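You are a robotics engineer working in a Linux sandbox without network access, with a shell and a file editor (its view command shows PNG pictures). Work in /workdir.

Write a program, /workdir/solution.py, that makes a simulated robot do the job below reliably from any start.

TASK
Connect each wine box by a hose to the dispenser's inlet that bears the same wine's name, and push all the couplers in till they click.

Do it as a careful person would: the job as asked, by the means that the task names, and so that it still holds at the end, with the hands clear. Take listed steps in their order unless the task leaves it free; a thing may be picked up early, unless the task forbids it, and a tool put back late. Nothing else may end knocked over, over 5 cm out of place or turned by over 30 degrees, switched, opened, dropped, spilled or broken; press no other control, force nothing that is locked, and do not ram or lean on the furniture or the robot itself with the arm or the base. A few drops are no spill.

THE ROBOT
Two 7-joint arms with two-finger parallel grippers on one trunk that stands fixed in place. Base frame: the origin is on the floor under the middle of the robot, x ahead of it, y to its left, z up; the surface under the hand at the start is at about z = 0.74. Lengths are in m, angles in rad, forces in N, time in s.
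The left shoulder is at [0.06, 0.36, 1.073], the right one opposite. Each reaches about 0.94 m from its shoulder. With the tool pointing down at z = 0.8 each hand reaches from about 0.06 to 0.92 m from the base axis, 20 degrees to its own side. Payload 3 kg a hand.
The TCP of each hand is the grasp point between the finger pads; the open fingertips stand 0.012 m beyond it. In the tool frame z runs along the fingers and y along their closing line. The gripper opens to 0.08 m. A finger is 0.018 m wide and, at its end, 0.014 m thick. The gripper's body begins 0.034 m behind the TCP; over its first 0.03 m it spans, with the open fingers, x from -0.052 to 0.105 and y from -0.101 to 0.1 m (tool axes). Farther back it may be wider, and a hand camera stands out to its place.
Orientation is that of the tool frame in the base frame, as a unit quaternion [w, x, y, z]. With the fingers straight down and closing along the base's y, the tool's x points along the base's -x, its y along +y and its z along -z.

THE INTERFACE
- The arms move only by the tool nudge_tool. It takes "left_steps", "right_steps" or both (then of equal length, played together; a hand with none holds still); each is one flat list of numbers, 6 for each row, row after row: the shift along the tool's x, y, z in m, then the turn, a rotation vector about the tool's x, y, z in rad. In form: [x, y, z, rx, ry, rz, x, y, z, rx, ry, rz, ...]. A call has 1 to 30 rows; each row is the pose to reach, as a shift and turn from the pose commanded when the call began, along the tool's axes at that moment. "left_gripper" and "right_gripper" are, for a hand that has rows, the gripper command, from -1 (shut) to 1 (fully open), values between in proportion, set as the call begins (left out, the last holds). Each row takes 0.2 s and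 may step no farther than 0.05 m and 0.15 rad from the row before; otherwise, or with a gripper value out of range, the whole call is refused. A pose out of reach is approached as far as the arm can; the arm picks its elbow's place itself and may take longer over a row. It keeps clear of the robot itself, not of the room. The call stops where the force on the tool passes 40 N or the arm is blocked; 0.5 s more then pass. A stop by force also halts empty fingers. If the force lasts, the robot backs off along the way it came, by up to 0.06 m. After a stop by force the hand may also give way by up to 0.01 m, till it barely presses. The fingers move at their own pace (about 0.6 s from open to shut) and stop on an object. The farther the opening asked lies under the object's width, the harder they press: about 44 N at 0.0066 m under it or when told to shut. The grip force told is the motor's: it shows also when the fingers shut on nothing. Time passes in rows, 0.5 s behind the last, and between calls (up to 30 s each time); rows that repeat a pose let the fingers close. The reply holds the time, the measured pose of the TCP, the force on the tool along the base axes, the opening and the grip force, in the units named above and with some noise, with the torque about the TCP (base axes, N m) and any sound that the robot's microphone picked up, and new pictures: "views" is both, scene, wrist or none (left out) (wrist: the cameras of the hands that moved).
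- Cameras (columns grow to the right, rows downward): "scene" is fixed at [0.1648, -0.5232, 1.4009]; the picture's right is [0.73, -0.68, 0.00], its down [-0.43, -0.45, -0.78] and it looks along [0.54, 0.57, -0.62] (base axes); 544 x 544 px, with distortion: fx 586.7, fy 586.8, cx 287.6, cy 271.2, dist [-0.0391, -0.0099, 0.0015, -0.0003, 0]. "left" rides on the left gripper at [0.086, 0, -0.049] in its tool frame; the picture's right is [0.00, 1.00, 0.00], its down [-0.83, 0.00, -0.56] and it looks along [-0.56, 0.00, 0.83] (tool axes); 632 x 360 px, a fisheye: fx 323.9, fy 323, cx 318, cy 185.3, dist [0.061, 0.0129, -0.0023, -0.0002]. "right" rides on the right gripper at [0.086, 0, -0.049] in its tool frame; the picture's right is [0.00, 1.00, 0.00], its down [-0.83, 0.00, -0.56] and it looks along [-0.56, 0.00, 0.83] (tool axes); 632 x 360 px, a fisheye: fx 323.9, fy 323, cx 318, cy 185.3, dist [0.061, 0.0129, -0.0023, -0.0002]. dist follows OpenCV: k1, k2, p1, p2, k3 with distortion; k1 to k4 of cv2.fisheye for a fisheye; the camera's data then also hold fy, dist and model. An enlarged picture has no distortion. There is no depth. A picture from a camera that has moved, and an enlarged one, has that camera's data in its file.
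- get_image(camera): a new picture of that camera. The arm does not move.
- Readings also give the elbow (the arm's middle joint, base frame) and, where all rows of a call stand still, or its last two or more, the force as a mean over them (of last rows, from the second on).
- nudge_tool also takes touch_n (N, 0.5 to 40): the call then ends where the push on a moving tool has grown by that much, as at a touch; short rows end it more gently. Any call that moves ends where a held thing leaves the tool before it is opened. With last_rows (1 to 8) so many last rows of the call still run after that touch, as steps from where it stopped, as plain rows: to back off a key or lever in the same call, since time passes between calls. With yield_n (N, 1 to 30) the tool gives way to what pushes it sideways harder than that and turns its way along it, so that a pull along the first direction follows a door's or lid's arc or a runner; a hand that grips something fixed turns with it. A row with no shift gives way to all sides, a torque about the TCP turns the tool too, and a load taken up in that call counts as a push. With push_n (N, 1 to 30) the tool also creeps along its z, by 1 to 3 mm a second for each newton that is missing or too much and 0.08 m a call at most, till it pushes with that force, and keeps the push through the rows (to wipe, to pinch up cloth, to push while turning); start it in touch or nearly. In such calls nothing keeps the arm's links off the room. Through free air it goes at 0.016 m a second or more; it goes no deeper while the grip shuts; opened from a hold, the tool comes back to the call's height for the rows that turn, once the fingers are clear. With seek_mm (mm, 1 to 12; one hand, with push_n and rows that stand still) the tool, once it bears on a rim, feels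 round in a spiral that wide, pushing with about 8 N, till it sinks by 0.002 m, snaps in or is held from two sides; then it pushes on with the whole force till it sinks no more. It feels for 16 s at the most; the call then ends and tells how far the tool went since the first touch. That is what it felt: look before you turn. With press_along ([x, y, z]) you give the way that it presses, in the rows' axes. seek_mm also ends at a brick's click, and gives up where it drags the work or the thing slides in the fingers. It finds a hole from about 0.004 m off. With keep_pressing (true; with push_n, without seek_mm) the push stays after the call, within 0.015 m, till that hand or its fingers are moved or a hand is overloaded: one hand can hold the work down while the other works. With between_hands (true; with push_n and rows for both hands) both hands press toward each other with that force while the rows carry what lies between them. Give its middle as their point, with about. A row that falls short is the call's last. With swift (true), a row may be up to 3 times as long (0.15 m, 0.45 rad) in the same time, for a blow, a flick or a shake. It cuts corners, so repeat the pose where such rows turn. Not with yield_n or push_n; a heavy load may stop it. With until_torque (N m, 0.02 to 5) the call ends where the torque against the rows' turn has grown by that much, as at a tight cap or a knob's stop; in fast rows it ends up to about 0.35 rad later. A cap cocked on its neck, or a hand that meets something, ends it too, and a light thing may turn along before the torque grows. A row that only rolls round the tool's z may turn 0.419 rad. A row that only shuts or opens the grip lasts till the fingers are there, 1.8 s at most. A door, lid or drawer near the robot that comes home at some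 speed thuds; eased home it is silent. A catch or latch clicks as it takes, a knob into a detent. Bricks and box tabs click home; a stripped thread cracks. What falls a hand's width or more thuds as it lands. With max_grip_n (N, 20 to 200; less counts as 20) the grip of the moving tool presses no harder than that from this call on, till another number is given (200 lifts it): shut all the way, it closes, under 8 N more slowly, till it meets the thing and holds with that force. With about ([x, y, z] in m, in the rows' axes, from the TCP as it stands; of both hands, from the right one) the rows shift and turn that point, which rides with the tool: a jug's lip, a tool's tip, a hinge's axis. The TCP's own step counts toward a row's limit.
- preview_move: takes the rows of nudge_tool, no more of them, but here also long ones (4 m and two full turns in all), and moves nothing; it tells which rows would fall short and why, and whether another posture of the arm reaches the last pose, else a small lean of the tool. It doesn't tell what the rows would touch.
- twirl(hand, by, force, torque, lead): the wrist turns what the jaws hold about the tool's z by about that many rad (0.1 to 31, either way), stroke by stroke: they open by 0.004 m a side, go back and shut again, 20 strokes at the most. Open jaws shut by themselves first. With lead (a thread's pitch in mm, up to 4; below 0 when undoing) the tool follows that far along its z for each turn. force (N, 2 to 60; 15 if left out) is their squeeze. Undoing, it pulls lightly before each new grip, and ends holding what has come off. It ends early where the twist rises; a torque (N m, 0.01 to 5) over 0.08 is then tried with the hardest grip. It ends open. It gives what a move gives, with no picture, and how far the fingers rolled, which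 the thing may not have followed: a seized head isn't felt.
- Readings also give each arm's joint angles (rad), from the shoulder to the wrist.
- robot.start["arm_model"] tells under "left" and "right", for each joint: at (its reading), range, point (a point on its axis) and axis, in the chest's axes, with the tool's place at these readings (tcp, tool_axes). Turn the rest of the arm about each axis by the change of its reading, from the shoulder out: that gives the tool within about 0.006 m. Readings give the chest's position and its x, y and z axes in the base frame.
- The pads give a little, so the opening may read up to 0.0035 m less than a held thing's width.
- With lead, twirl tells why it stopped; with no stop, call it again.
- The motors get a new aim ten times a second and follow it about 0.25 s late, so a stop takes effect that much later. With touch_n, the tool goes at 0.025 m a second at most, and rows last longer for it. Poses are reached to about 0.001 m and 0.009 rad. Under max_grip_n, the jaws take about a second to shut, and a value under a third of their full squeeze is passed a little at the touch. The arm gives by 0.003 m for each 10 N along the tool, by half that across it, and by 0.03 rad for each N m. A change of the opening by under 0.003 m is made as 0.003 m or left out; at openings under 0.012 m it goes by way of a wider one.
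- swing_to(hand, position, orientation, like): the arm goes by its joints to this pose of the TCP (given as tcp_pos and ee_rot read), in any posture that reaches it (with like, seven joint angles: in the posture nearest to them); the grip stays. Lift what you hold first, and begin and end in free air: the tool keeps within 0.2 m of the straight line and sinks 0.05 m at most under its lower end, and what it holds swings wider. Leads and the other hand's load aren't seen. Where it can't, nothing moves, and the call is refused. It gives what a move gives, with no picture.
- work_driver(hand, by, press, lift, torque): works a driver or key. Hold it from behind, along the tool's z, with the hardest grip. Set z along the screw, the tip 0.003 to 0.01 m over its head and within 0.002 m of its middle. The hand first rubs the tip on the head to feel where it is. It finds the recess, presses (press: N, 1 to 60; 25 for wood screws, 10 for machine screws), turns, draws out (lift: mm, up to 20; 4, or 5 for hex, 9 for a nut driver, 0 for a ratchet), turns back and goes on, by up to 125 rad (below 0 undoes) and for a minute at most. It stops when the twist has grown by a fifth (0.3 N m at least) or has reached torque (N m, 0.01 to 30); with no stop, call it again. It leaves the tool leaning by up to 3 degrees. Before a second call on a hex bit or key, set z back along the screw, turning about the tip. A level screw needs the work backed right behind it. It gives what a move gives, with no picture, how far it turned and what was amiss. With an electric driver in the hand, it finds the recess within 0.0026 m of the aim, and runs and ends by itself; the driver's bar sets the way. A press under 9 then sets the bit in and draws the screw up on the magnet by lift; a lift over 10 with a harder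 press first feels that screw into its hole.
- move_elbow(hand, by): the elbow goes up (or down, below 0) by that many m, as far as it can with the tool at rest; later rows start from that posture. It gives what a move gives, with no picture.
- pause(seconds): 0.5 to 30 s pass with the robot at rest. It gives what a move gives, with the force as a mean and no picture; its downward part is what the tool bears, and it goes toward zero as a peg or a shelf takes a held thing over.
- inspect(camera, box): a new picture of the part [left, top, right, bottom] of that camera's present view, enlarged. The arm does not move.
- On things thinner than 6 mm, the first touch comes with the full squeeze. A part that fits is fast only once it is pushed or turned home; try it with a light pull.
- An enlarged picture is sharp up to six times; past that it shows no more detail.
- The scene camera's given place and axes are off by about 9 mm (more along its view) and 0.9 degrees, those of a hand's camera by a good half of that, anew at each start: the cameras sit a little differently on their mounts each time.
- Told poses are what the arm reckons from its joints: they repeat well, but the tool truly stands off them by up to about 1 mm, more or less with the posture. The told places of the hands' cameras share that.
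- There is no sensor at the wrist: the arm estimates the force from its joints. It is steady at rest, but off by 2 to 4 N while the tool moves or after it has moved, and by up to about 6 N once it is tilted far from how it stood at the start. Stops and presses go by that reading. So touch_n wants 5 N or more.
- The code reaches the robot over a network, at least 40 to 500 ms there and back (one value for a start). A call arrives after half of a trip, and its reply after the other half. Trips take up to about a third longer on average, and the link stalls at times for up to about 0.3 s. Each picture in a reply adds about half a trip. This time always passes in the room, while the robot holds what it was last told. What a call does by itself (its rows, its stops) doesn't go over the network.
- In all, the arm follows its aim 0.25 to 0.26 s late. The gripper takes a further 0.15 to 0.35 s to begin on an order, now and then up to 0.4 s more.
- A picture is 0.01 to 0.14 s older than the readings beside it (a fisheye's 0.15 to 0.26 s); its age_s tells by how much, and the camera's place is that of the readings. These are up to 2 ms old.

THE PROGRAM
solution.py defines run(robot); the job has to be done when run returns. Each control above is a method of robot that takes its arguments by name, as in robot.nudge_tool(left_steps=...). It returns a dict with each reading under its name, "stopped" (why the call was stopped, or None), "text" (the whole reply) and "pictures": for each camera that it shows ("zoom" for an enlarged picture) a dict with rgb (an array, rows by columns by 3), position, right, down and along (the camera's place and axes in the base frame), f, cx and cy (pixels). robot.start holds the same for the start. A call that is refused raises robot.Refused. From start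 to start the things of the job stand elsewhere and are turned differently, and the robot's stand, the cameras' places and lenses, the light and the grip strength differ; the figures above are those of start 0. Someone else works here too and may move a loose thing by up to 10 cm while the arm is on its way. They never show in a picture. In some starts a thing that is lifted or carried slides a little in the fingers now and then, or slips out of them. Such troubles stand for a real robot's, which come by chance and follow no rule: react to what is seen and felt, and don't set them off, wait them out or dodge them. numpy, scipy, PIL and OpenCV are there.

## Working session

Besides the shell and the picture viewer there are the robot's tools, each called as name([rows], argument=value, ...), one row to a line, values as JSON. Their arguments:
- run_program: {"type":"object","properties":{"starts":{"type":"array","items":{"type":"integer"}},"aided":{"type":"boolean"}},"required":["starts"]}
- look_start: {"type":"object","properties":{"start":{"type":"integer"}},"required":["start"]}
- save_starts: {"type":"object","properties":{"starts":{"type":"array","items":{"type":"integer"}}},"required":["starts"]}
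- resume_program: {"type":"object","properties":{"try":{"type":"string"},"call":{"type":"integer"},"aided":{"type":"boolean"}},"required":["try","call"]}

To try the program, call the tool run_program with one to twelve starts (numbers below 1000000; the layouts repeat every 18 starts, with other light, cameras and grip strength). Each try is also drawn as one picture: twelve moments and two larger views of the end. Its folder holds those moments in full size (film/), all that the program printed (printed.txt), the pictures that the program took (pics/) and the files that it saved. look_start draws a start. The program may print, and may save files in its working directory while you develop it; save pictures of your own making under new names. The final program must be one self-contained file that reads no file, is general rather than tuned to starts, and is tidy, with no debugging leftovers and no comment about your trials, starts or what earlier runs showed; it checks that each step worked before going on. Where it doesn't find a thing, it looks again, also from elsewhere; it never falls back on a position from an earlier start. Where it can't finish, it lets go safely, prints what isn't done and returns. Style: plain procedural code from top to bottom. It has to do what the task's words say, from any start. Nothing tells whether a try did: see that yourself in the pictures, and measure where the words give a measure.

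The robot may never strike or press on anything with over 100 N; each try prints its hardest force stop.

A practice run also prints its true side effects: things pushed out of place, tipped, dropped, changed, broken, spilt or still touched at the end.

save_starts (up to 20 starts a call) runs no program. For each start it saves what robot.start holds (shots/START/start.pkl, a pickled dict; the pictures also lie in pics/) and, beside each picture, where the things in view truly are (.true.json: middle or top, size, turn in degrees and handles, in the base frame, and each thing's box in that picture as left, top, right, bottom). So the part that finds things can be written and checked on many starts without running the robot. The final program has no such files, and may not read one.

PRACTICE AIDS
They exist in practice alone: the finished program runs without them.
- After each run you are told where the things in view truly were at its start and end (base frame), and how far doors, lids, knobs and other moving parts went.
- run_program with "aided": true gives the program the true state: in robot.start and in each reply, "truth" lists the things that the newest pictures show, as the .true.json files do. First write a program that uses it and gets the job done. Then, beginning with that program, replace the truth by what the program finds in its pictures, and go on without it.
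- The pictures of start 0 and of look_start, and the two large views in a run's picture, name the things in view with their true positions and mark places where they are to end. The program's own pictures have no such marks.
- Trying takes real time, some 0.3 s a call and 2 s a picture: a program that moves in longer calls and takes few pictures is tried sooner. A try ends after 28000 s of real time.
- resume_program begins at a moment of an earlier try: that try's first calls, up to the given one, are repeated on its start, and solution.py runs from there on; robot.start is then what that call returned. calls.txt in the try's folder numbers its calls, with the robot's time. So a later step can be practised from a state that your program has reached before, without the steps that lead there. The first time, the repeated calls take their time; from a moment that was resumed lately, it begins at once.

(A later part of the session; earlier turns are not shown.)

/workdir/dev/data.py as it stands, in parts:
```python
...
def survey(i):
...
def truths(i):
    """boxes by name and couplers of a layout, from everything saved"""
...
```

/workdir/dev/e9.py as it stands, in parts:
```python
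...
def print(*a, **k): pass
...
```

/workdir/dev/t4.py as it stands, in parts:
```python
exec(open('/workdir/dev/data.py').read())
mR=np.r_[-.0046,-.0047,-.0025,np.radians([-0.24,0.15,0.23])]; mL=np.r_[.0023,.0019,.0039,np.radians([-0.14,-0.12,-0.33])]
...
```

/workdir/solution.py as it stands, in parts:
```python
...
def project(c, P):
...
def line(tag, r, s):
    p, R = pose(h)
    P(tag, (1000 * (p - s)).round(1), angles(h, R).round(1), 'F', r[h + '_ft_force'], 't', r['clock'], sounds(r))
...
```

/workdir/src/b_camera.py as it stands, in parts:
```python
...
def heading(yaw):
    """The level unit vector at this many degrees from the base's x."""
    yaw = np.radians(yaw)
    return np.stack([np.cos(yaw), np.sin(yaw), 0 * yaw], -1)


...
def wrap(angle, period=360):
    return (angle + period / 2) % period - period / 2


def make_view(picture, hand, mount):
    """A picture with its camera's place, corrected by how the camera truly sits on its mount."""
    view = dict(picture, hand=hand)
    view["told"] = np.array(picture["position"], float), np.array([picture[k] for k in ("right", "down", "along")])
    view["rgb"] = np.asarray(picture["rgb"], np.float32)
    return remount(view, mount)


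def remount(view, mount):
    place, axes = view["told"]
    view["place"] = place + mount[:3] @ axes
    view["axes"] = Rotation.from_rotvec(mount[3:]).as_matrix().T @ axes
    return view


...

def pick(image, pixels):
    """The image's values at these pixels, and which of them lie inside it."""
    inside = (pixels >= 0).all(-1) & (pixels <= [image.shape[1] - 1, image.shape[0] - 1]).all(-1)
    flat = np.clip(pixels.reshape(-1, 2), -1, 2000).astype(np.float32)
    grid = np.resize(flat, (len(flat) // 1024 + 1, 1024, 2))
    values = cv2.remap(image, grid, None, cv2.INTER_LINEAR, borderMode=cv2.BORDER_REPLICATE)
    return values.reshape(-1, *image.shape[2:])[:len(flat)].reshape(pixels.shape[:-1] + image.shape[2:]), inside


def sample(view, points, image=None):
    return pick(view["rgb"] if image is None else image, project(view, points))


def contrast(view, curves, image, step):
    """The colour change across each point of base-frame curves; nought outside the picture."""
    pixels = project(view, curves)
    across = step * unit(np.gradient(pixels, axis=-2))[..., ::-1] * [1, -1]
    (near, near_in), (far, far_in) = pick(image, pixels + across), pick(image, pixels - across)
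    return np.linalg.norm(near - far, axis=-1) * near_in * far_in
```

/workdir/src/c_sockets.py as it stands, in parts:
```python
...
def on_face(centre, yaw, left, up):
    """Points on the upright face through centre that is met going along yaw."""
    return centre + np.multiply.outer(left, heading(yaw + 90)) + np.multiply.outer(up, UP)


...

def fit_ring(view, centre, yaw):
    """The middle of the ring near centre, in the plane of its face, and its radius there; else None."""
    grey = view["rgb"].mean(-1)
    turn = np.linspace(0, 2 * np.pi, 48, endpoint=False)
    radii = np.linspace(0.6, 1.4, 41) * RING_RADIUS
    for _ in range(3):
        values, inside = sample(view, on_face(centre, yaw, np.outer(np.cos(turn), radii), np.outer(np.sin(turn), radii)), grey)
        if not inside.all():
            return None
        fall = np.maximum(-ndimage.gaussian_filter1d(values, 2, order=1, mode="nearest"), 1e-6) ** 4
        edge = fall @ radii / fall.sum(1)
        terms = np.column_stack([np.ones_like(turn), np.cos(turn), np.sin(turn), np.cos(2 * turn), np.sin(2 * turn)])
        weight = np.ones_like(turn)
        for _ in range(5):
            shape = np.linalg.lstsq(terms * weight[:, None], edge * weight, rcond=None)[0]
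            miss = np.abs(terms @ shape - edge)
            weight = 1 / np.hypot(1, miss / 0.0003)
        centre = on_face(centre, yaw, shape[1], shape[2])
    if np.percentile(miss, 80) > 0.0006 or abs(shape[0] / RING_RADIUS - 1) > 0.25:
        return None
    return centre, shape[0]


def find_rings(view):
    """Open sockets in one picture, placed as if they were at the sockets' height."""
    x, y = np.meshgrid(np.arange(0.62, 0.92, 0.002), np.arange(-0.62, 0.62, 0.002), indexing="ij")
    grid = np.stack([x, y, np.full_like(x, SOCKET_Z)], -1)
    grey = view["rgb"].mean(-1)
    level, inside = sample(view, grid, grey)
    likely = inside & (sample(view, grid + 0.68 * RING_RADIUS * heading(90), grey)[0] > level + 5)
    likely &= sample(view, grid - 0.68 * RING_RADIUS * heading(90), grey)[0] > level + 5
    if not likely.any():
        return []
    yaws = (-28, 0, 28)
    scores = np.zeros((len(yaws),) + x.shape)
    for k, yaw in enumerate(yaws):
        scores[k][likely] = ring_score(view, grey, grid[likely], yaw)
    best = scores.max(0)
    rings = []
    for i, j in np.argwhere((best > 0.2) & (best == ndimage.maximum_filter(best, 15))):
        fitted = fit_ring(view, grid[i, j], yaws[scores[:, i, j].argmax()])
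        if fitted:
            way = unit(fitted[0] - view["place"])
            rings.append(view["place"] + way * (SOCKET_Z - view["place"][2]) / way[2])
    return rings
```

View /workdir/v/m.png

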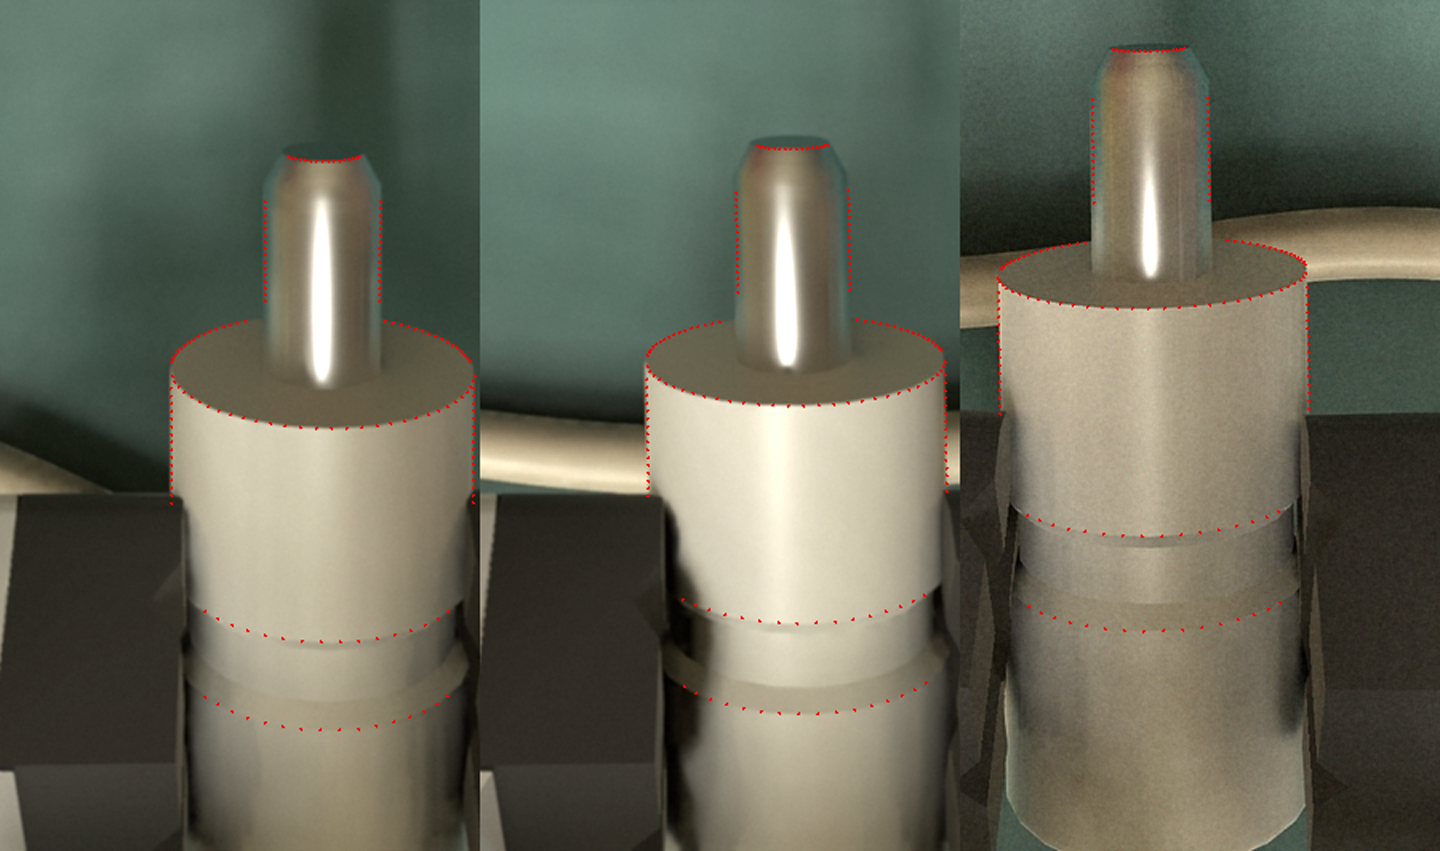

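```bash
cd /workdir && cat > src/a_head.py <<'EOF'
"""Connect each wine box to the dispenser's inlet of the same wine.

The hand cameras are calibrated on the sockets, and boxes and inlets are paired by their names.
The boxes are eased back against the rail, which then takes the push.  For each hose, one hand
takes a coupler and draws it along until the other end shows itself by following; the other hand
takes that end, and each coupler is lined up by sight and pushed in till it clicks.

Lengths are in m and angles in degrees.  A hand's stance is [x, y, z, yaw, lean, roll].
"""
import itertools

import cv2
import numpy as np
from scipy import ndimage
from scipy.optimize import least_squares, linear_sum_assignment, minimize
from scipy.spatial.transform import Rotation

SIDE = {"left": 1, "right": -1}
OTHER = {"left": "right", "right": "left"}
UP = np.array([0.0, 0.0, 1.0])

# Sizes of the things.
TABLE = 0.74
SOCKET_Z = TABLE + 0.05
RING_RADIUS = 0.011
BOX_DEPTH, BOX_WIDTH, BOX_HEIGHT = 0.17, 0.10, 0.135
DISPENSER_HEIGHT = 0.095
BODY_RADIUS, BODY_LENGTH = 0.009, 0.03
PIN_RADIUS, PIN_LENGTH = 0.0035, 0.013
HOSE_LENGTH = 0.55
WINES = 4
EOF
cat > src/e_motion.py <<'EOF'


# ---------------------------------------------------------------- moving and looking

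def hand_axes(yaw, lean, roll):
    """Tool axes with the camera side toward yaw, the fingers leaning that way, rolled about that heading."""
    angles = np.stack(np.broadcast_arrays(yaw, roll, np.negative(lean)), -1)
    return Rotation.from_euler("ZXY", angles, degrees=True).as_matrix() @ np.diag([1.0, -1.0, -1.0])


def stance_of(hand, place, axes):
    yaw, roll, lean = Rotation.from_matrix(axes @ np.diag([1.0, -1.0, -1.0])).as_euler("ZXY", degrees=True)
    return np.array([*place, wrap(yaw - 90 * SIDE[hand]) + 90 * SIDE[hand], -lean, roll])


def tool(world, hand):
    w, x, y, z = world["now"][hand + "_ee_rot"]
    return np.array(world["now"][hand + "_tcp_pos"], float), Rotation.from_quat([x, y, z, w]).as_matrix()


def stance(world, hand):
    return stance_of(hand, *tool(world, hand))


def nudge(world, rows, **options):
    """Play rows ({hand: rows}) and keep the readings and what was heard."""
    steps = {hand + "_steps": [float(v) for v in np.ravel(own)] for hand, own in rows.items()}
    reply = world["robot"].nudge_tool(**steps, **options)
    world["now"] = {**world["now"], **reply}
    world["heard"] += " ".join(line for line in reply["text"].splitlines() if line.startswith("heard"))
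    return reply


def move(world, goals, step=0.04, turn=7, still=0, **options):
    """Go straight to these stances ({hand: stance}); tell whether nothing stopped the way."""
    starts = {hand: stance(world, hand) for hand in goals}
    ways = {hand: np.asarray(goals[hand]) - starts[hand] for hand in goals}
    count = int(max(max(np.linalg.norm(way[:3]) / step, np.abs(way[3:]).sum() / turn) for way in ways.values())) + 1
    shares = np.r_[np.arange(1, count + 1) / count, np.ones(still)]
    for part in np.array_split(shares, (len(shares) - 1) // 30 + 1):
        rows = {}
        for hand in goals:
            place, axes = tool(world, hand)
            path = starts[hand] + np.outer(part, ways[hand])
            turns = Rotation.from_matrix(axes.T @ hand_axes(*path[:, 3:].T)).as_rotvec()
            rows[hand] = np.hstack([(path[:, :3] - place) @ axes, turns])
        if nudge(world, rows, **options)["stopped"]:
            return False
    return True


def shift(world, hand, by, **options):
    return move(world, {hand: stance(world, hand) + [*by, 0, 0, 0]}, **options)


def set_fingers(world, hand, gap):
    nudge(world, {hand: np.zeros(6)}, **{hand + "_gripper": gap / 0.04 - 1})


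def finger_gap(world, hand):
    return world["now"][hand + "_finger_gap"]


def look(world, hand):
    picture = world["robot"].get_image(camera=hand)["pictures"][hand]
    return make_view(picture, hand, world["mount"][hand])


def look_closer(world, view, point, half):
    """An enlarged picture round this point, from the camera that took the view."""
    height, width = view["rgb"].shape[:2]
    u, v = np.clip(project(view, point), half, [width - half, height - half]).astype(int).tolist()
    reply = world["robot"].inspect(camera=view["hand"], box=[u - half, v - half, u + half, v + half])
    return make_view(reply["pictures"]["zoom"], view["hand"], world["mount"][view["hand"]])


def mirrored(hand, x, y, z, yaw, lean):
    return np.array([x, SIDE[hand] * y, z, SIDE[hand] * yaw, lean, 0])
EOF
cat > dev/e10.py <<'EOF'
import pickle
def run(robot):
    world = {"robot": robot, "now": robot.start, "heard": "", "mount": {h: np.zeros(6) for h in SIDE}}
    out = [robot.start]
    for g in [(0.58, 0.16, 0.96, 180, -10), (0.60, 0.28, 0.90, 180, -25), (0.60, 0.30, 0.96, 120, 10), (0.58, 0.26, 0.94, 0, 55), (0.59, 0.22, 1.0, 0, 40)]:
        move(world, {h: mirrored(h, *g) for h in SIDE}, still=3)
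        out.append({'pictures': {h: robot.get_image(camera=h)['pictures'][h] for h in SIDE}})
    pickle.dump(out, open('survey.pkl', 'wb'))
EOF
cat src/[a-y]_*.py dev/e10.py > solution.py; python -c "import solution"
```

```text
(no output)
```

run_program(starts=[0,1,2,4,6,11,12,13])

```text
start 0: the program ran to its end; ended at 23 s after 15 calls; force stops 0; side effects: none; picture: runs/018_start0/film.png
truly, at the start (base frame, m): wine hose middle [0.581, -0.015, 0.744]; hose coupler middle [0.563, 0.281, 0.749], turned 4.0 degrees; hose coupler middle [0.6, -0.311, 0.749], turned 4.0 degrees; wine hose middle [0.636, 0.108, 0.744]; hose coupler middle [0.632, 0.404, 0.749], turned 1.0 degrees; hose coupler middle [0.64, -0.189, 0.749], turned 1.0 degrees; wine hose middle [0.719, 0.003, 0.744]; hose coupler middle [0.742, 0.298, 0.749], turned -4.0 degrees; hose coupler middle [0.678, -0.291, 0.749], turned -10.0 degrees; wine hose middle [0.725, 0.087, 0.747]; hose coupler middle [0.721, 0.374, 0.749], turned 177.0 degrees; rose wine box middle [0.838, -0.179, 0.807], turned -90.0 degrees
truly, at the end (base frame, m): wine hose middle [0.581, -0.015, 0.744]; hose coupler middle [0.563, 0.281, 0.749], turned 4.0 degrees; hose coupler middle [0.6, -0.311, 0.749], turned 4.0 degrees; wine hose middle [0.636, 0.108, 0.744]; hose coupler middle [0.632, 0.404, 0.749], turned 1.0 degrees; hose coupler middle [0.64, -0.189, 0.749], turned 1.0 degrees; wine hose middle [0.719, 0.003, 0.744]; hose coupler middle [0.742, 0.298, 0.749], turned -4.0 degrees; hose coupler middle [0.678, -0.291, 0.749], turned -10.0 degrees; wine hose middle [0.725, 0.087, 0.747]; hose coupler middle [0.721, 0.374, 0.749], turned 177.0 degrees; rose wine box middle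 [0.838, -0.179, 0.807], turned -90.0 degrees; tawny wine box middle [0.86, -0.32, 0.807], turned -96.0 degrees; red wine box middle [0.875, 0.28, 0.807], turned -90.0 degrees; white wine box middle [0.867, 0.418, 0.807], turned -86.0 degrees

start 1: the program ran to its end; ended at 23 s after 15 calls; force stops 0; side effects: none; picture: runs/018_start1/film.png
truly, at the start (base frame, m): wine hose middle [0.563, -0.006, 0.744]; hose coupler middle [0.565, 0.291, 0.749], turned 0.0 degrees; hose coupler middle [0.561, -0.302, 0.749], turned 0.0 degrees; wine hose middle [0.634, 0.071, 0.746]; hose coupler middle [0.584, 0.36, 0.749], turned 4.0 degrees; hose coupler middle [0.749, -0.199, 0.749], turned 24.0 degrees; wine hose middle [0.653, -0.055, 0.745]; hose coupler middle [0.699, 0.237, 0.749], turned -25.0 degrees; hose coupler middle [0.624, -0.35, 0.749], turned -6.0 degrees; wine hose middle [0.692, 0.047, 0.744]; hose coupler middle [0.645, 0.34, 0.749], turned 8.0 degrees; hose coupler middle [0.731, -0.246, 0.749], turned 8.0 degrees; white wine box middle [0.835, 0.377, 0.807], turned -83.0 degrees; red wine box middle [0.872, 0.233, 0.807], turned -91.0 degrees; rose wine box middle [0.858, -0.216, 0.807], turned -91.0 degrees
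truly, at the end (base frame, m): wine hose middle [0.563, -0.006, 0.744]; hose coupler middle [0.565, 0.291, 0.749], turned 0.0 degrees; hose coupler middle [0.561, -0.302, 0.749], turned 0.0 degrees; wine hose middle [0.634, 0.071, 0.746]; hose coupler middle [0.584, 0.36, 0.749], turned 4.0 degrees; hose coupler middle [0.749, -0.199, 0.749], turned 24.0 degrees; wine hose middle [0.653, -0.055, 0.745]; hose coupler middle [0.699, 0.237, 0.749], turned -25.0 degrees; hose coupler middle [0.624, -0.35, 0.749], turned -6.0 degrees; wine hose middle [0.692, 0.047, 0.744]; hose coupler middle [0.645, 0.34, 0.749], turned 8.0 degrees; hose coupler middle [0.731, -0.246, 0.749], turned 8.0 degrees; rose wine box middle [0.858, -0.216, 0.807], turned -91.0 degrees; red wine box middle [0.872, 0.233, 0.807], turned -91.0 degrees; white wine box middle [0.835, 0.377, 0.807], turned -83.0 degrees; tawny wine box middle [0.86, -0.363, 0.807], turned -91.0 degrees

start 2: the program ran to its end; ended at 22 s after 15 calls; force stops 0; side effects: none; picture: runs/018_start2/film.png
truly, at the start (base frame, m): wine hose middle [0.631, -0.181, 0.746]; hose coupler middle [0.768, 0.066, 0.749], turned -48.0 degrees; hose coupler middle [0.625, -0.463, 0.749], turned 16.0 degrees; wine hose middle [0.717, 0.085, 0.744]; hose coupler middle [0.695, 0.38, 0.749], turned 4.0 degrees; hose coupler middle [0.74, -0.21, 0.749], turned 4.0 degrees; wine hose middle [0.671, -0.136, 0.746]; hose coupler middle [0.639, 0.159, 0.749], turned 5.0 degrees; hose coupler middle [0.688, -0.432, 0.749], turned -2.0 degrees; wine hose middle [0.627, -0.015, 0.745]; hose coupler middle [0.646, 0.277, 0.749], turned 5.0 degrees; hose coupler middle [0.524, -0.284, 0.749], turned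 -39.0 degrees; white wine box middle [0.84, 0.317, 0.807], turned -75.0 degrees; red wine box middle [0.875, 0.18, 0.807], turned -90.0 degrees
truly, at the end (base frame, m): wine hose middle [0.631, -0.181, 0.746]; hose coupler middle [0.768, 0.066, 0.749], turned -48.0 degrees; hose coupler middle [0.625, -0.463, 0.749], turned 16.0 degrees; wine hose middle [0.717, 0.085, 0.744]; hose coupler middle [0.695, 0.38, 0.749], turned 4.0 degrees; hose coupler middle [0.74, -0.21, 0.749], turned 4.0 degrees; wine hose middle [0.671, -0.136, 0.746]; hose coupler middle [0.639, 0.159, 0.749], turned 5.0 degrees; hose coupler middle [0.688, -0.432, 0.749], turned -2.0 degrees; wine hose middle [0.627, -0.015, 0.745]; hose coupler middle [0.646, 0.277, 0.749], turned 5.0 degrees; hose coupler middle [0.524, -0.284, 0.749], turned -39.0 degrees; white wine box middle [0.84, 0.317, 0.807], turned -75.0 degrees; rose wine box middle [0.868, -0.274, 0.807], turned -89.0 degrees; red wine box middle [0.875, 0.18, 0.807], turned -90.0 degrees; tawny wine box middle [0.868, -0.402, 0.807], turned -86.0 degrees

start 4: the program ran to its end; ended at 19 s after 15 calls; force stops 0; side effects: none; picture: runs/018_start4/film.png
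truly, at the start (base frame, m): wine hose middle [0.579, -0.027, 0.744]; hose coupler middle [0.593, 0.269, 0.749], turned -3.0 degrees; hose coupler middle [0.566, -0.323, 0.749], turned -3.0 degrees; wine hose middle [0.61, 0.112, 0.745]; hose coupler middle [0.612, 0.409, 0.749], turned 2.0 degrees; hose coupler middle [0.64, -0.182, 0.749], turned 2.0 degrees; wine hose middle [0.645, -0.022, 0.744]; hose coupler middle [0.648, 0.27, 0.749], turned 9.0 degrees; hose coupler middle [0.615, -0.314, 0.749], turned 0.0 degrees; wine hose middle [0.748, 0.15, 0.744]; hose coupler middle [0.742, 0.447, 0.749], turned 1.0 degrees; hose coupler middle [0.754, -0.146, 0.749], turned 1.0 degrees; red wine box middle [0.851, 0.276, 0.807], turned -96.0 degrees; white wine box middle [0.86, 0.407, 0.807], turned -93.0 degrees; tawny wine box middle [0.842, -0.314, 0.807], turned -92.0 degrees; rose wine box middle [0.866, -0.187, 0.807], turned -90.0 degrees
truly, at the end (base frame, m): wine hose middle [0.579, -0.027, 0.744]; hose coupler middle [0.593, 0.269, 0.749], turned -3.0 degrees; hose coupler middle [0.566, -0.323, 0.749], turned -3.0 degrees; wine hose middle [0.61, 0.112, 0.745]; hose coupler middle [0.612, 0.409, 0.749], turned 2.0 degrees; hose coupler middle [0.64, -0.182, 0.749], turned 2.0 degrees; wine hose middle [0.645, -0.022, 0.744]; hose coupler middle [0.648, 0.27, 0.749], turned 9.0 degrees; hose coupler middle [0.615, -0.314, 0.749], turned 0.0 degrees; wine hose middle [0.748, 0.15, 0.744]; hose coupler middle [0.742, 0.447, 0.749], turned 1.0 degrees; hose coupler middle [0.754, -0.146, 0.749], turned 1.0 degrees; red wine box middle [0.851, 0.276, 0.807], turned -96.0 degrees; tawny wine box middle [0.842, -0.314, 0.807], turned -92.0 degrees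; rose wine box middle [0.866, -0.187, 0.807], turned -90.0 degrees; white wine box middle [0.86, 0.407, 0.807], turned -93.0 degrees

start 6: the program ran to its end; ended at 21 s after 15 calls; force stops 0; side effects: none; picture: runs/018_start6/film.png
truly, at the start (base frame, m): wine hose middle [0.594, 0.006, 0.744]; hose coupler middle [0.596, 0.302, 0.749], turned 0.0 degrees; hose coupler middle [0.591, -0.291, 0.749], turned 0.0 degrees; wine hose middle [0.648, 0.108, 0.744]; hose coupler middle [0.664, 0.404, 0.749], turned -3.0 degrees; hose coupler middle [0.634, -0.188, 0.749], turned -3.0 degrees; wine hose middle [0.662, 0.033, 0.744]; hose coupler middle [0.673, 0.329, 0.749], turned -2.0 degrees; hose coupler middle [0.652, -0.264, 0.749], turned -2.0 degrees; wine hose middle [0.721, 0.11, 0.744]; hose coupler middle [0.708, 0.406, 0.749], turned 2.0 degrees; hose coupler middle [0.734, -0.186, 0.749], turned 2.0 degrees; rose wine box middle [0.85, -0.175, 0.807], turned -87.0 degrees; tawny wine box middle [0.826, -0.315, 0.807], turned -92.0 degrees; red wine box middle [0.863, 0.28, 0.807], turned -90.0 degrees
truly, at the end (base frame, m): wine hose middle [0.594, 0.006, 0.744]; hose coupler middle [0.596, 0.302, 0.749], turned 0.0 degrees; hose coupler middle [0.591, -0.291, 0.749], turned 0.0 degrees; wine hose middle [0.648, 0.108, 0.744]; hose coupler middle [0.664, 0.404, 0.749], turned -3.0 degrees; hose coupler middle [0.634, -0.188, 0.749], turned -3.0 degrees; wine hose middle [0.662, 0.033, 0.744]; hose coupler middle [0.673, 0.329, 0.749], turned -2.0 degrees; hose coupler middle [0.652, -0.264, 0.749], turned -2.0 degrees; wine hose middle [0.721, 0.11, 0.744]; hose coupler middle [0.708, 0.406, 0.749], turned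 2.0 degrees; hose coupler middle [0.734, -0.186, 0.749], turned 2.0 degrees; tawny wine box middle [0.826, -0.315, 0.807], turned -92.0 degrees; rose wine box middle [0.85, -0.175, 0.807], turned -87.0 degrees; red wine box middle [0.863, 0.28, 0.807], turned -90.0 degrees; white wine box middle [0.843, 0.409, 0.807], turned -84.0 degrees

start 11: the program ran to its end; ended at 17 s after 15 calls; force stops 0; side effects: none; picture: runs/018_start11/film.png
truly, at the start (base frame, m): wine hose middle [0.665, -0.082, 0.747]; hose coupler middle [0.741, 0.196, 0.749], turned -39.0 degrees; hose coupler middle [0.657, -0.377, 0.749], turned 1.0 degrees; wine hose middle [0.645, 0.124, 0.744]; hose coupler middle [0.649, 0.42, 0.749], turned -1.0 degrees; hose coupler middle [0.626, -0.171, 0.749], turned -9.0 degrees; wine hose middle [0.7, -0.005, 0.744]; hose coupler middle [0.662, 0.289, 0.749], turned 12.0 degrees; hose coupler middle [0.73, -0.301, 0.749], turned 5.0 degrees; wine hose middle [0.676, 0.079, 0.749]; hose coupler middle [0.689, 0.367, 0.749], turned -165.0 degrees; hose coupler middle [0.565, -0.189, 0.749], turned -31.0 degrees; rose wine box middle [0.868, -0.182, 0.807], turned -95.0 degrees; tawny wine box middle [0.875, -0.31, 0.807], turned -90.0 degrees
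truly, at the end (base frame, m): wine hose middle [0.665, -0.082, 0.747]; hose coupler middle [0.741, 0.196, 0.749], turned -39.0 degrees; hose coupler middle [0.657, -0.377, 0.749], turned 1.0 degrees; wine hose middle [0.645, 0.124, 0.744]; hose coupler middle [0.649, 0.42, 0.749], turned -1.0 degrees; hose coupler middle [0.626, -0.171, 0.749], turned -9.0 degrees; wine hose middle [0.7, -0.005, 0.744]; hose coupler middle [0.662, 0.289, 0.749], turned 12.0 degrees; hose coupler middle [0.73, -0.301, 0.749], turned 5.0 degrees; wine hose middle [0.676, 0.079, 0.749]; hose coupler middle [0.689, 0.367, 0.749], turned -165.0 degrees; hose coupler middle [0.565, -0.189, 0.749], turned -31.0 degrees; red wine box middle [0.865, 0.271, 0.807], turned -93.0 degrees; rose wine box middle [0.868, -0.182, 0.807], turned -95.0 degrees; tawny wine box middle [0.875, -0.31, 0.807], turned -90.0 degrees; white wine box middle [0.848, 0.453, 0.807], turned -61.0 degrees

start 12: the program ran to its end; ended at 21 s after 15 calls; force stops 0; side effects: none; picture: runs/018_start12/film.png
truly, at the start (base frame, m): wine hose middle [0.598, -0.015, 0.744]; hose coupler middle [0.584, 0.281, 0.749], turned 3.0 degrees; hose coupler middle [0.613, -0.311, 0.749], turned 3.0 degrees; wine hose middle [0.625, 0.144, 0.744]; hose coupler middle [0.605, 0.44, 0.749], turned 4.0 degrees; hose coupler middle [0.644, -0.152, 0.749], turned 4.0 degrees; wine hose middle [0.654, 0.066, 0.744]; hose coupler middle [0.644, 0.362, 0.749], turned 2.0 degrees; hose coupler middle [0.665, -0.23, 0.749], turned 2.0 degrees; wine hose middle [0.717, 0.107, 0.744]; hose coupler middle [0.699, 0.403, 0.749], turned 3.0 degrees; hose coupler middle [0.735, -0.189, 0.749], turned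 3.0 degrees; rose wine box middle [0.872, -0.173, 0.807], turned -85.0 degrees; tawny wine box middle [0.848, -0.337, 0.807], turned -125.0 degrees
truly, at the end (base frame, m): wine hose middle [0.598, -0.015, 0.744]; hose coupler middle [0.584, 0.281, 0.749], turned 3.0 degrees; hose coupler middle [0.613, -0.311, 0.749], turned 3.0 degrees; wine hose middle [0.625, 0.144, 0.744]; hose coupler middle [0.605, 0.44, 0.749], turned 4.0 degrees; hose coupler middle [0.644, -0.152, 0.749], turned 4.0 degrees; wine hose middle [0.654, 0.066, 0.744]; hose coupler middle [0.644, 0.362, 0.749], turned 2.0 degrees; hose coupler middle [0.665, -0.23, 0.749], turned 2.0 degrees; wine hose middle [0.717, 0.107, 0.744]; hose coupler middle [0.699, 0.403, 0.749], turned 3.0 degrees; hose coupler middle [0.735, -0.189, 0.749], turned 3.0 degrees; red wine box middle [0.861, 0.284, 0.807], turned -89.0 degrees; tawny wine box middle [0.848, -0.337, 0.807], turned -125.0 degrees; rose wine box middle [0.872, -0.173, 0.807], turned -85.0 degrees; white wine box middle [0.875, 0.41, 0.807], turned -89.0 degrees

start 13: the program ran to its end; ended at 21 s after 15 calls; force stops 0; side effects: none; picture: runs/018_start13/film.png
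truly, at the start (base frame, m): wine hose middle [0.6, -0.106, 0.744]; hose coupler middle [0.582, 0.189, 0.749], turned -1.0 degrees; hose coupler middle [0.633, -0.4, 0.749], turned 3.0 degrees; wine hose middle [0.615, 0.04, 0.745]; hose coupler middle [0.629, 0.336, 0.749], turned -1.0 degrees; hose coupler middle [0.568, -0.251, 0.749], turned -27.0 degrees; wine hose middle [0.672, 0.03, 0.744]; hose coupler middle [0.672, 0.327, 0.749], turned 0.0 degrees; hose coupler middle [0.672, -0.267, 0.749], turned 0.0 degrees; wine hose middle [0.703, 0.103, 0.744]; hose coupler middle [0.7, 0.4, 0.749], turned 0.0 degrees; hose coupler middle [0.705, -0.193, 0.749], turned 0.0 degrees; red wine box middle [0.875, 0.28, 0.807], turned -90.0 degrees; white wine box middle [0.851, 0.399, 0.807], turned -90.0 degrees; tawny wine box middle [0.839, -0.343, 0.807], turned -108.0 degrees; rose wine box middle [0.858, -0.18, 0.807], turned -89.0 degrees
truly, at the end (base frame, m): wine hose middle [0.6, -0.106, 0.744]; hose coupler middle [0.582, 0.189, 0.749], turned -1.0 degrees; hose coupler middle [0.633, -0.4, 0.749], turned 3.0 degrees; wine hose middle [0.615, 0.04, 0.745]; hose coupler middle [0.629, 0.336, 0.749], turned -1.0 degrees; hose coupler middle [0.568, -0.251, 0.749], turned -27.0 degrees; wine hose middle [0.672, 0.03, 0.744]; hose coupler middle [0.672, 0.327, 0.749], turned 0.0 degrees; hose coupler middle [0.672, -0.267, 0.749], turned 0.0 degrees; wine hose middle [0.703, 0.103, 0.744]; hose coupler middle [0.7, 0.4, 0.749], turned 0.0 degrees; hose coupler middle [0.705, -0.193, 0.749], turned 0.0 degrees; rose wine box middle [0.858, -0.18, 0.807], turned -89.0 degrees; tawny wine box middle [0.839, -0.343, 0.807], turned -108.0 degrees; red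 wine box middle [0.875, 0.28, 0.807], turned -90.0 degrees; white wine box middle [0.851, 0.399, 0.807], turned -90.0 degrees
```

```bash
cd /workdir && python - <<'EOF'
s=open('src/c_sockets.py').read()
s=s.replace('''def fit_ring(view, centre, yaw):
    """The middle of the ring near centre, in the plane of its face, and its radius there; else None."""''','''def fit_ring(view, centre, yaw):
    """The middle of the ring near centre, in the plane of its face, and its half width there; else None."""''')
s=s.replace("    return centre, shape[0]\n","    return centre, shape[0] + shape[3]\n")
s=s[:s.index('    rings = []\n')]+'''    fits = [fit_ring(view, grid[i, j], yaws[scores[:, i, j].argmax()])
            for i, j in np.argwhere((best > 0.2) & (best == ndimage.maximum_filter(best, 15)))]
    return [at_height(view, fit[0], SOCKET_Z) for fit in fits if fit]


def gather(places, within, least):
    """Indices of the groups of places that lie together."""
    near = (np.abs(places[:, None] - places)[..., :2] < within).all(-1)
    groups = []
    while near.any() and near.sum(1).max() >= least:
        groups.append(np.flatnonzero(near[near.sum(1).argmax()]))
        near[groups[-1]] = near[:, groups[-1]] = False
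    return groups


def calibrate(world, views):
    """Work out how the cameras sit on their mounts, from rings that many pictures share."""
    spread = np.tile([0.004, 0.004, 0.008, 0.008, 0.008, 0.008], 2)
    for within in ((0.04, 0.025), (0.008, 0.008)):
        sights = [(view, ring) for view in views for ring in find_rings(view)]
        places = np.reshape([ring for _, ring in sights], (-1, 3))
        groups = gather(places, within, 3)
        if not groups:
            return
        seen = [(sights[i][0], project(*sights[i]), k) for k, group in enumerate(groups) for i in group]

        def misses(guess):
            for hand, mount in zip(SIDE, guess[:12].reshape(2, 6)):
                world["mount"][hand] = mount
            for view in views:
                remount(view, world["mount"][view["hand"]])
            rings = np.column_stack([guess[13:].reshape(-1, 2), np.full(len(groups), guess[12])])
            errors = [(project(view, rings[k]) - pixel) / 0.3 for view, pixel, k in seen]
            return np.r_[np.ravel(errors), guess[:12] / spread, (guess[12] - SOCKET_Z) / 0.0005]

        first = np.concatenate([*world["mount"].values(), [SOCKET_Z], *[np.median(places[g, :2], 0) for g in groups]])
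        misses(least_squares(misses, first, loss="soft_l1", x_scale=0.01, ftol=1e-5).x)


def box_yaw(views, socket, yaws):
    """Which of these turns lays the outline of the box with this socket on its edges in the pictures."""
    foot, top = TABLE - SOCKET_Z, TABLE + BOX_HEIGHT - SOCKET_Z
    half = BOX_WIDTH / 2
    ends = [((0, -half, foot), (0, half, foot)), ((0, -half, top), (0, half, top))]
    for side in (-half, half):
        ends += [((0, side, foot), (0, side, top)), ((0, side, top), (BOX_DEPTH, side, top))]
    edges = np.array([np.linspace(a, b, 30)[1:-1] for a, b in ends])
    curves = socket + np.einsum("yij,enj->yeni", Rotation.from_euler("z", yaws[:, None], degrees=True).as_matrix(), edges)
    changes = np.array([contrast(view, curves, cv2.GaussianBlur(view["rgb"], (0, 0), 0.8), 1) for view in views])
    return yaws[(changes / (changes + 25)).sum((0, 2, 3)).argmax()]
'''
open('src/c_sockets.py','w').write(s)
s=open('src/b_camera.py').read()
s=s.replace('''def pick(image''','''def at_height(view, point, height):
    """Where the line of sight to this point is at that height."""
    way = point - view["place"]
    return view["place"] + way * (height - view["place"][2]) / way[2]


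def pick(image''')
open('src/b_camera.py','w').write(s)
s=open('dev/data.py').read()
s+='''
def calibrated(i):
    import os
    f = f'/workdir/v/cal{i}.pkl'
    views = survey(i)[0]
    world = {"mount": {h: np.zeros(6) for h in SIDE}}
    if os.path.exists(f):
        world = pickle.load(open(f, 'rb'))
        for v in views: remount(v, world['mount'][v['hand']])
    else:
        calibrate(world, views); pickle.dump(world, open(f, 'wb'))
    return world, views
SET = [0, 1, 2, 3, 4, 5, 6, 11, 12, 13, 14, 17]
'''
open('dev/data.py','w').write(s)
EOF
cat > dev/t5.py <<'EOF'
exec(open('/workdir/dev/data.py').read())
import time
rows=[]
for i in SET:
    t=time.time(); world,views=calibrated(i); t=time.time()-t
    B,C=truths(i)
    sights=[(v,r) for v in views[-4:] for r in find_rings(v)]
    P=np.array([r for _,r in sights]); G=gather(P,0.006,1)
    S=sorted([(P[g].mean(0),len(g),P[g].std(0).max()) for g in G],key=lambda s:-s[0][1])
    out=[];row=[]
    for n in ('white','red','rose','tawny'):
        c,y=B[n]; f=c-0.085*heading(y); s=min(S,key=lambda s:np.linalg.norm(s[0][:2]-f[:2]))[0]
        out.append('%s %+.1f %+.1f'%((1000*(s-f)[:2]).round(1),box_yaw(views[-4:],s,np.arange(-50,50,.25))-y,box_yaw(views[-2:],s,np.arange(-50,50,.25))-y))
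    print(i,'%.1fs'%t,[s[1] for s in S],'%.1f'%(1000*max(s[2] for s in S)),*out)
    for s,_,_ in S:
        v=min(views[-4:-2],key=lambda v:abs(v['place'][1]-s[1]))
        yaw=[y for c,y in B.values() if np.linalg.norm((c-0.085*heading(y)-s)[:2])<0.01]+[0]
        l,u=np.meshgrid(np.arange(.055,-.055,-.0007),np.arange(.075,-.03,-.0007))
        row.append(sample(v,on_face(s,yaw[0],l,u))[0])
    rows.append(np.hstack(row[:8]))
cv2.imwrite('v/m.png',np.clip(np.vstack(rows[:4]+rows[8:9])*1.2,0,255)[...,::-1])
EOF
python dev/t5.py
```

```text
0 2.2s [2, 2, 3, 4, 4, 4, 2, 2] 1.0 [0.4 2. ] -0.5 -0.5 [0.5 0.3] +0.0 +0.0 [0.8 0.2] -0.2 -0.2 [ 0.7 -0.2] +1.2 +1.2
1 2.2s [2, 2, 4, 4, 4, 4, 2, 2] 1.1 [1.3 0.4] +0.0 +0.0 [ 1.1 -0.6] -1.5 -1.5 [ 0.9 -0.9] +0.0 +0.2 [0.7 0.4] +0.2 -0.2
2 2.3s [2, 2, 4, 4, 4, 3, 2, 2] 0.4 [-0.5  0.5] -0.8 -0.2 [-0.5 -0.1] +0.8 +0.5 [ 1.3 -0.4] +0.5 +0.2 [ 1.5 -0.5] +0.0 -0.2
3 2.0s [2, 2, 4, 4, 4, 4, 3, 2] 0.5 [-0.7 -0.2] -1.2 -1.0 [-0.4 -0.3] -1.5 -1.2 [ 0.7 -0.4] -0.2 -0.2 [ 0.9 -0.9] +0.8 +0.5
4 1.9s [2, 2, 3, 4, 4, 4, 2, 2] 0.6 [ 1.  -0.8] -0.8 -0.8 [ 0.2 -1.2] +0.2 -0.2 [ 0.3 -0.5] -0.2 +0.0 [0.7 0.3] +0.2 +0.2
5 2.1s [2, 3, 4, 4, 4, 4, 2, 2] 1.6 [ 0.2 -0.4] +0.0 +0.0 [-0.1  0.5] -0.2 -1.8 [-1.3  0.3] -0.5 -0.5 [-0.9  0.2] +0.5 +0.5
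6 2.1s [2, 2, 3, 4, 4, 4, 2, 2] 0.2 [-0.2  0.8] -0.5 -0.5 [0.1 0.1] -1.0 +0.5 [ 0.5 -0.5] +0.0 +0.0 [0.6 0.4] +1.0 +0.5
11 2.1s [2, 2, 3, 4, 4, 4, 2, 2] 1.1 [ 0.3 -1.3] -0.5 -0.5 [ 0.6 -0.4] -0.8 -0.8 [ 0.4 -0.2] +0.2 +0.2 [-0.2 -0.3] +0.2 +0.2
12 2.0s [2, 2, 3, 4, 4, 4, 2, 2] 0.6 [1. 2.] +0.0 +0.0 [1.  2.1] -0.2 +0.0 [1.3 0.5] -0.5 +0.2 [1.1 0.9] -1.2 -0.5
13 2.0s [2, 2, 3, 4, 4, 4, 2, 2] 0.5 [-0.4  0.2] -1.2 -0.8 [-0.4  0.2] -1.0 +0.2 [-0.1  0.2] -1.2 -0.8 [-0.8  0. ] +1.2 +1.0
14 2.0s [2, 2, 4, 4, 4, 4, 4, 2] 0.4 [-1.7 -0.1] -0.8 -0.8 [-1.6 -0.5] +0.0 -0.5 [ 0.1 -0.4] +0.0 +0.0 [-0.5  0.2] +0.5 +0.2
17 2.3s [2, 2, 4, 4, 4, 4, 2, 2] 0.9 [1. 1.] -0.2 -0.2 [1.  1.2] -0.5 -0.2 [ 0.8 -0.5] +0.2 +0.5 [ 0.3 -1.2] +0.5 +0.5[ WARN:0@31.702] global loadsave.cpp:1063 imwrite_ Unsupported depth image for selected encoder is fallbacked to CV_8U.
```

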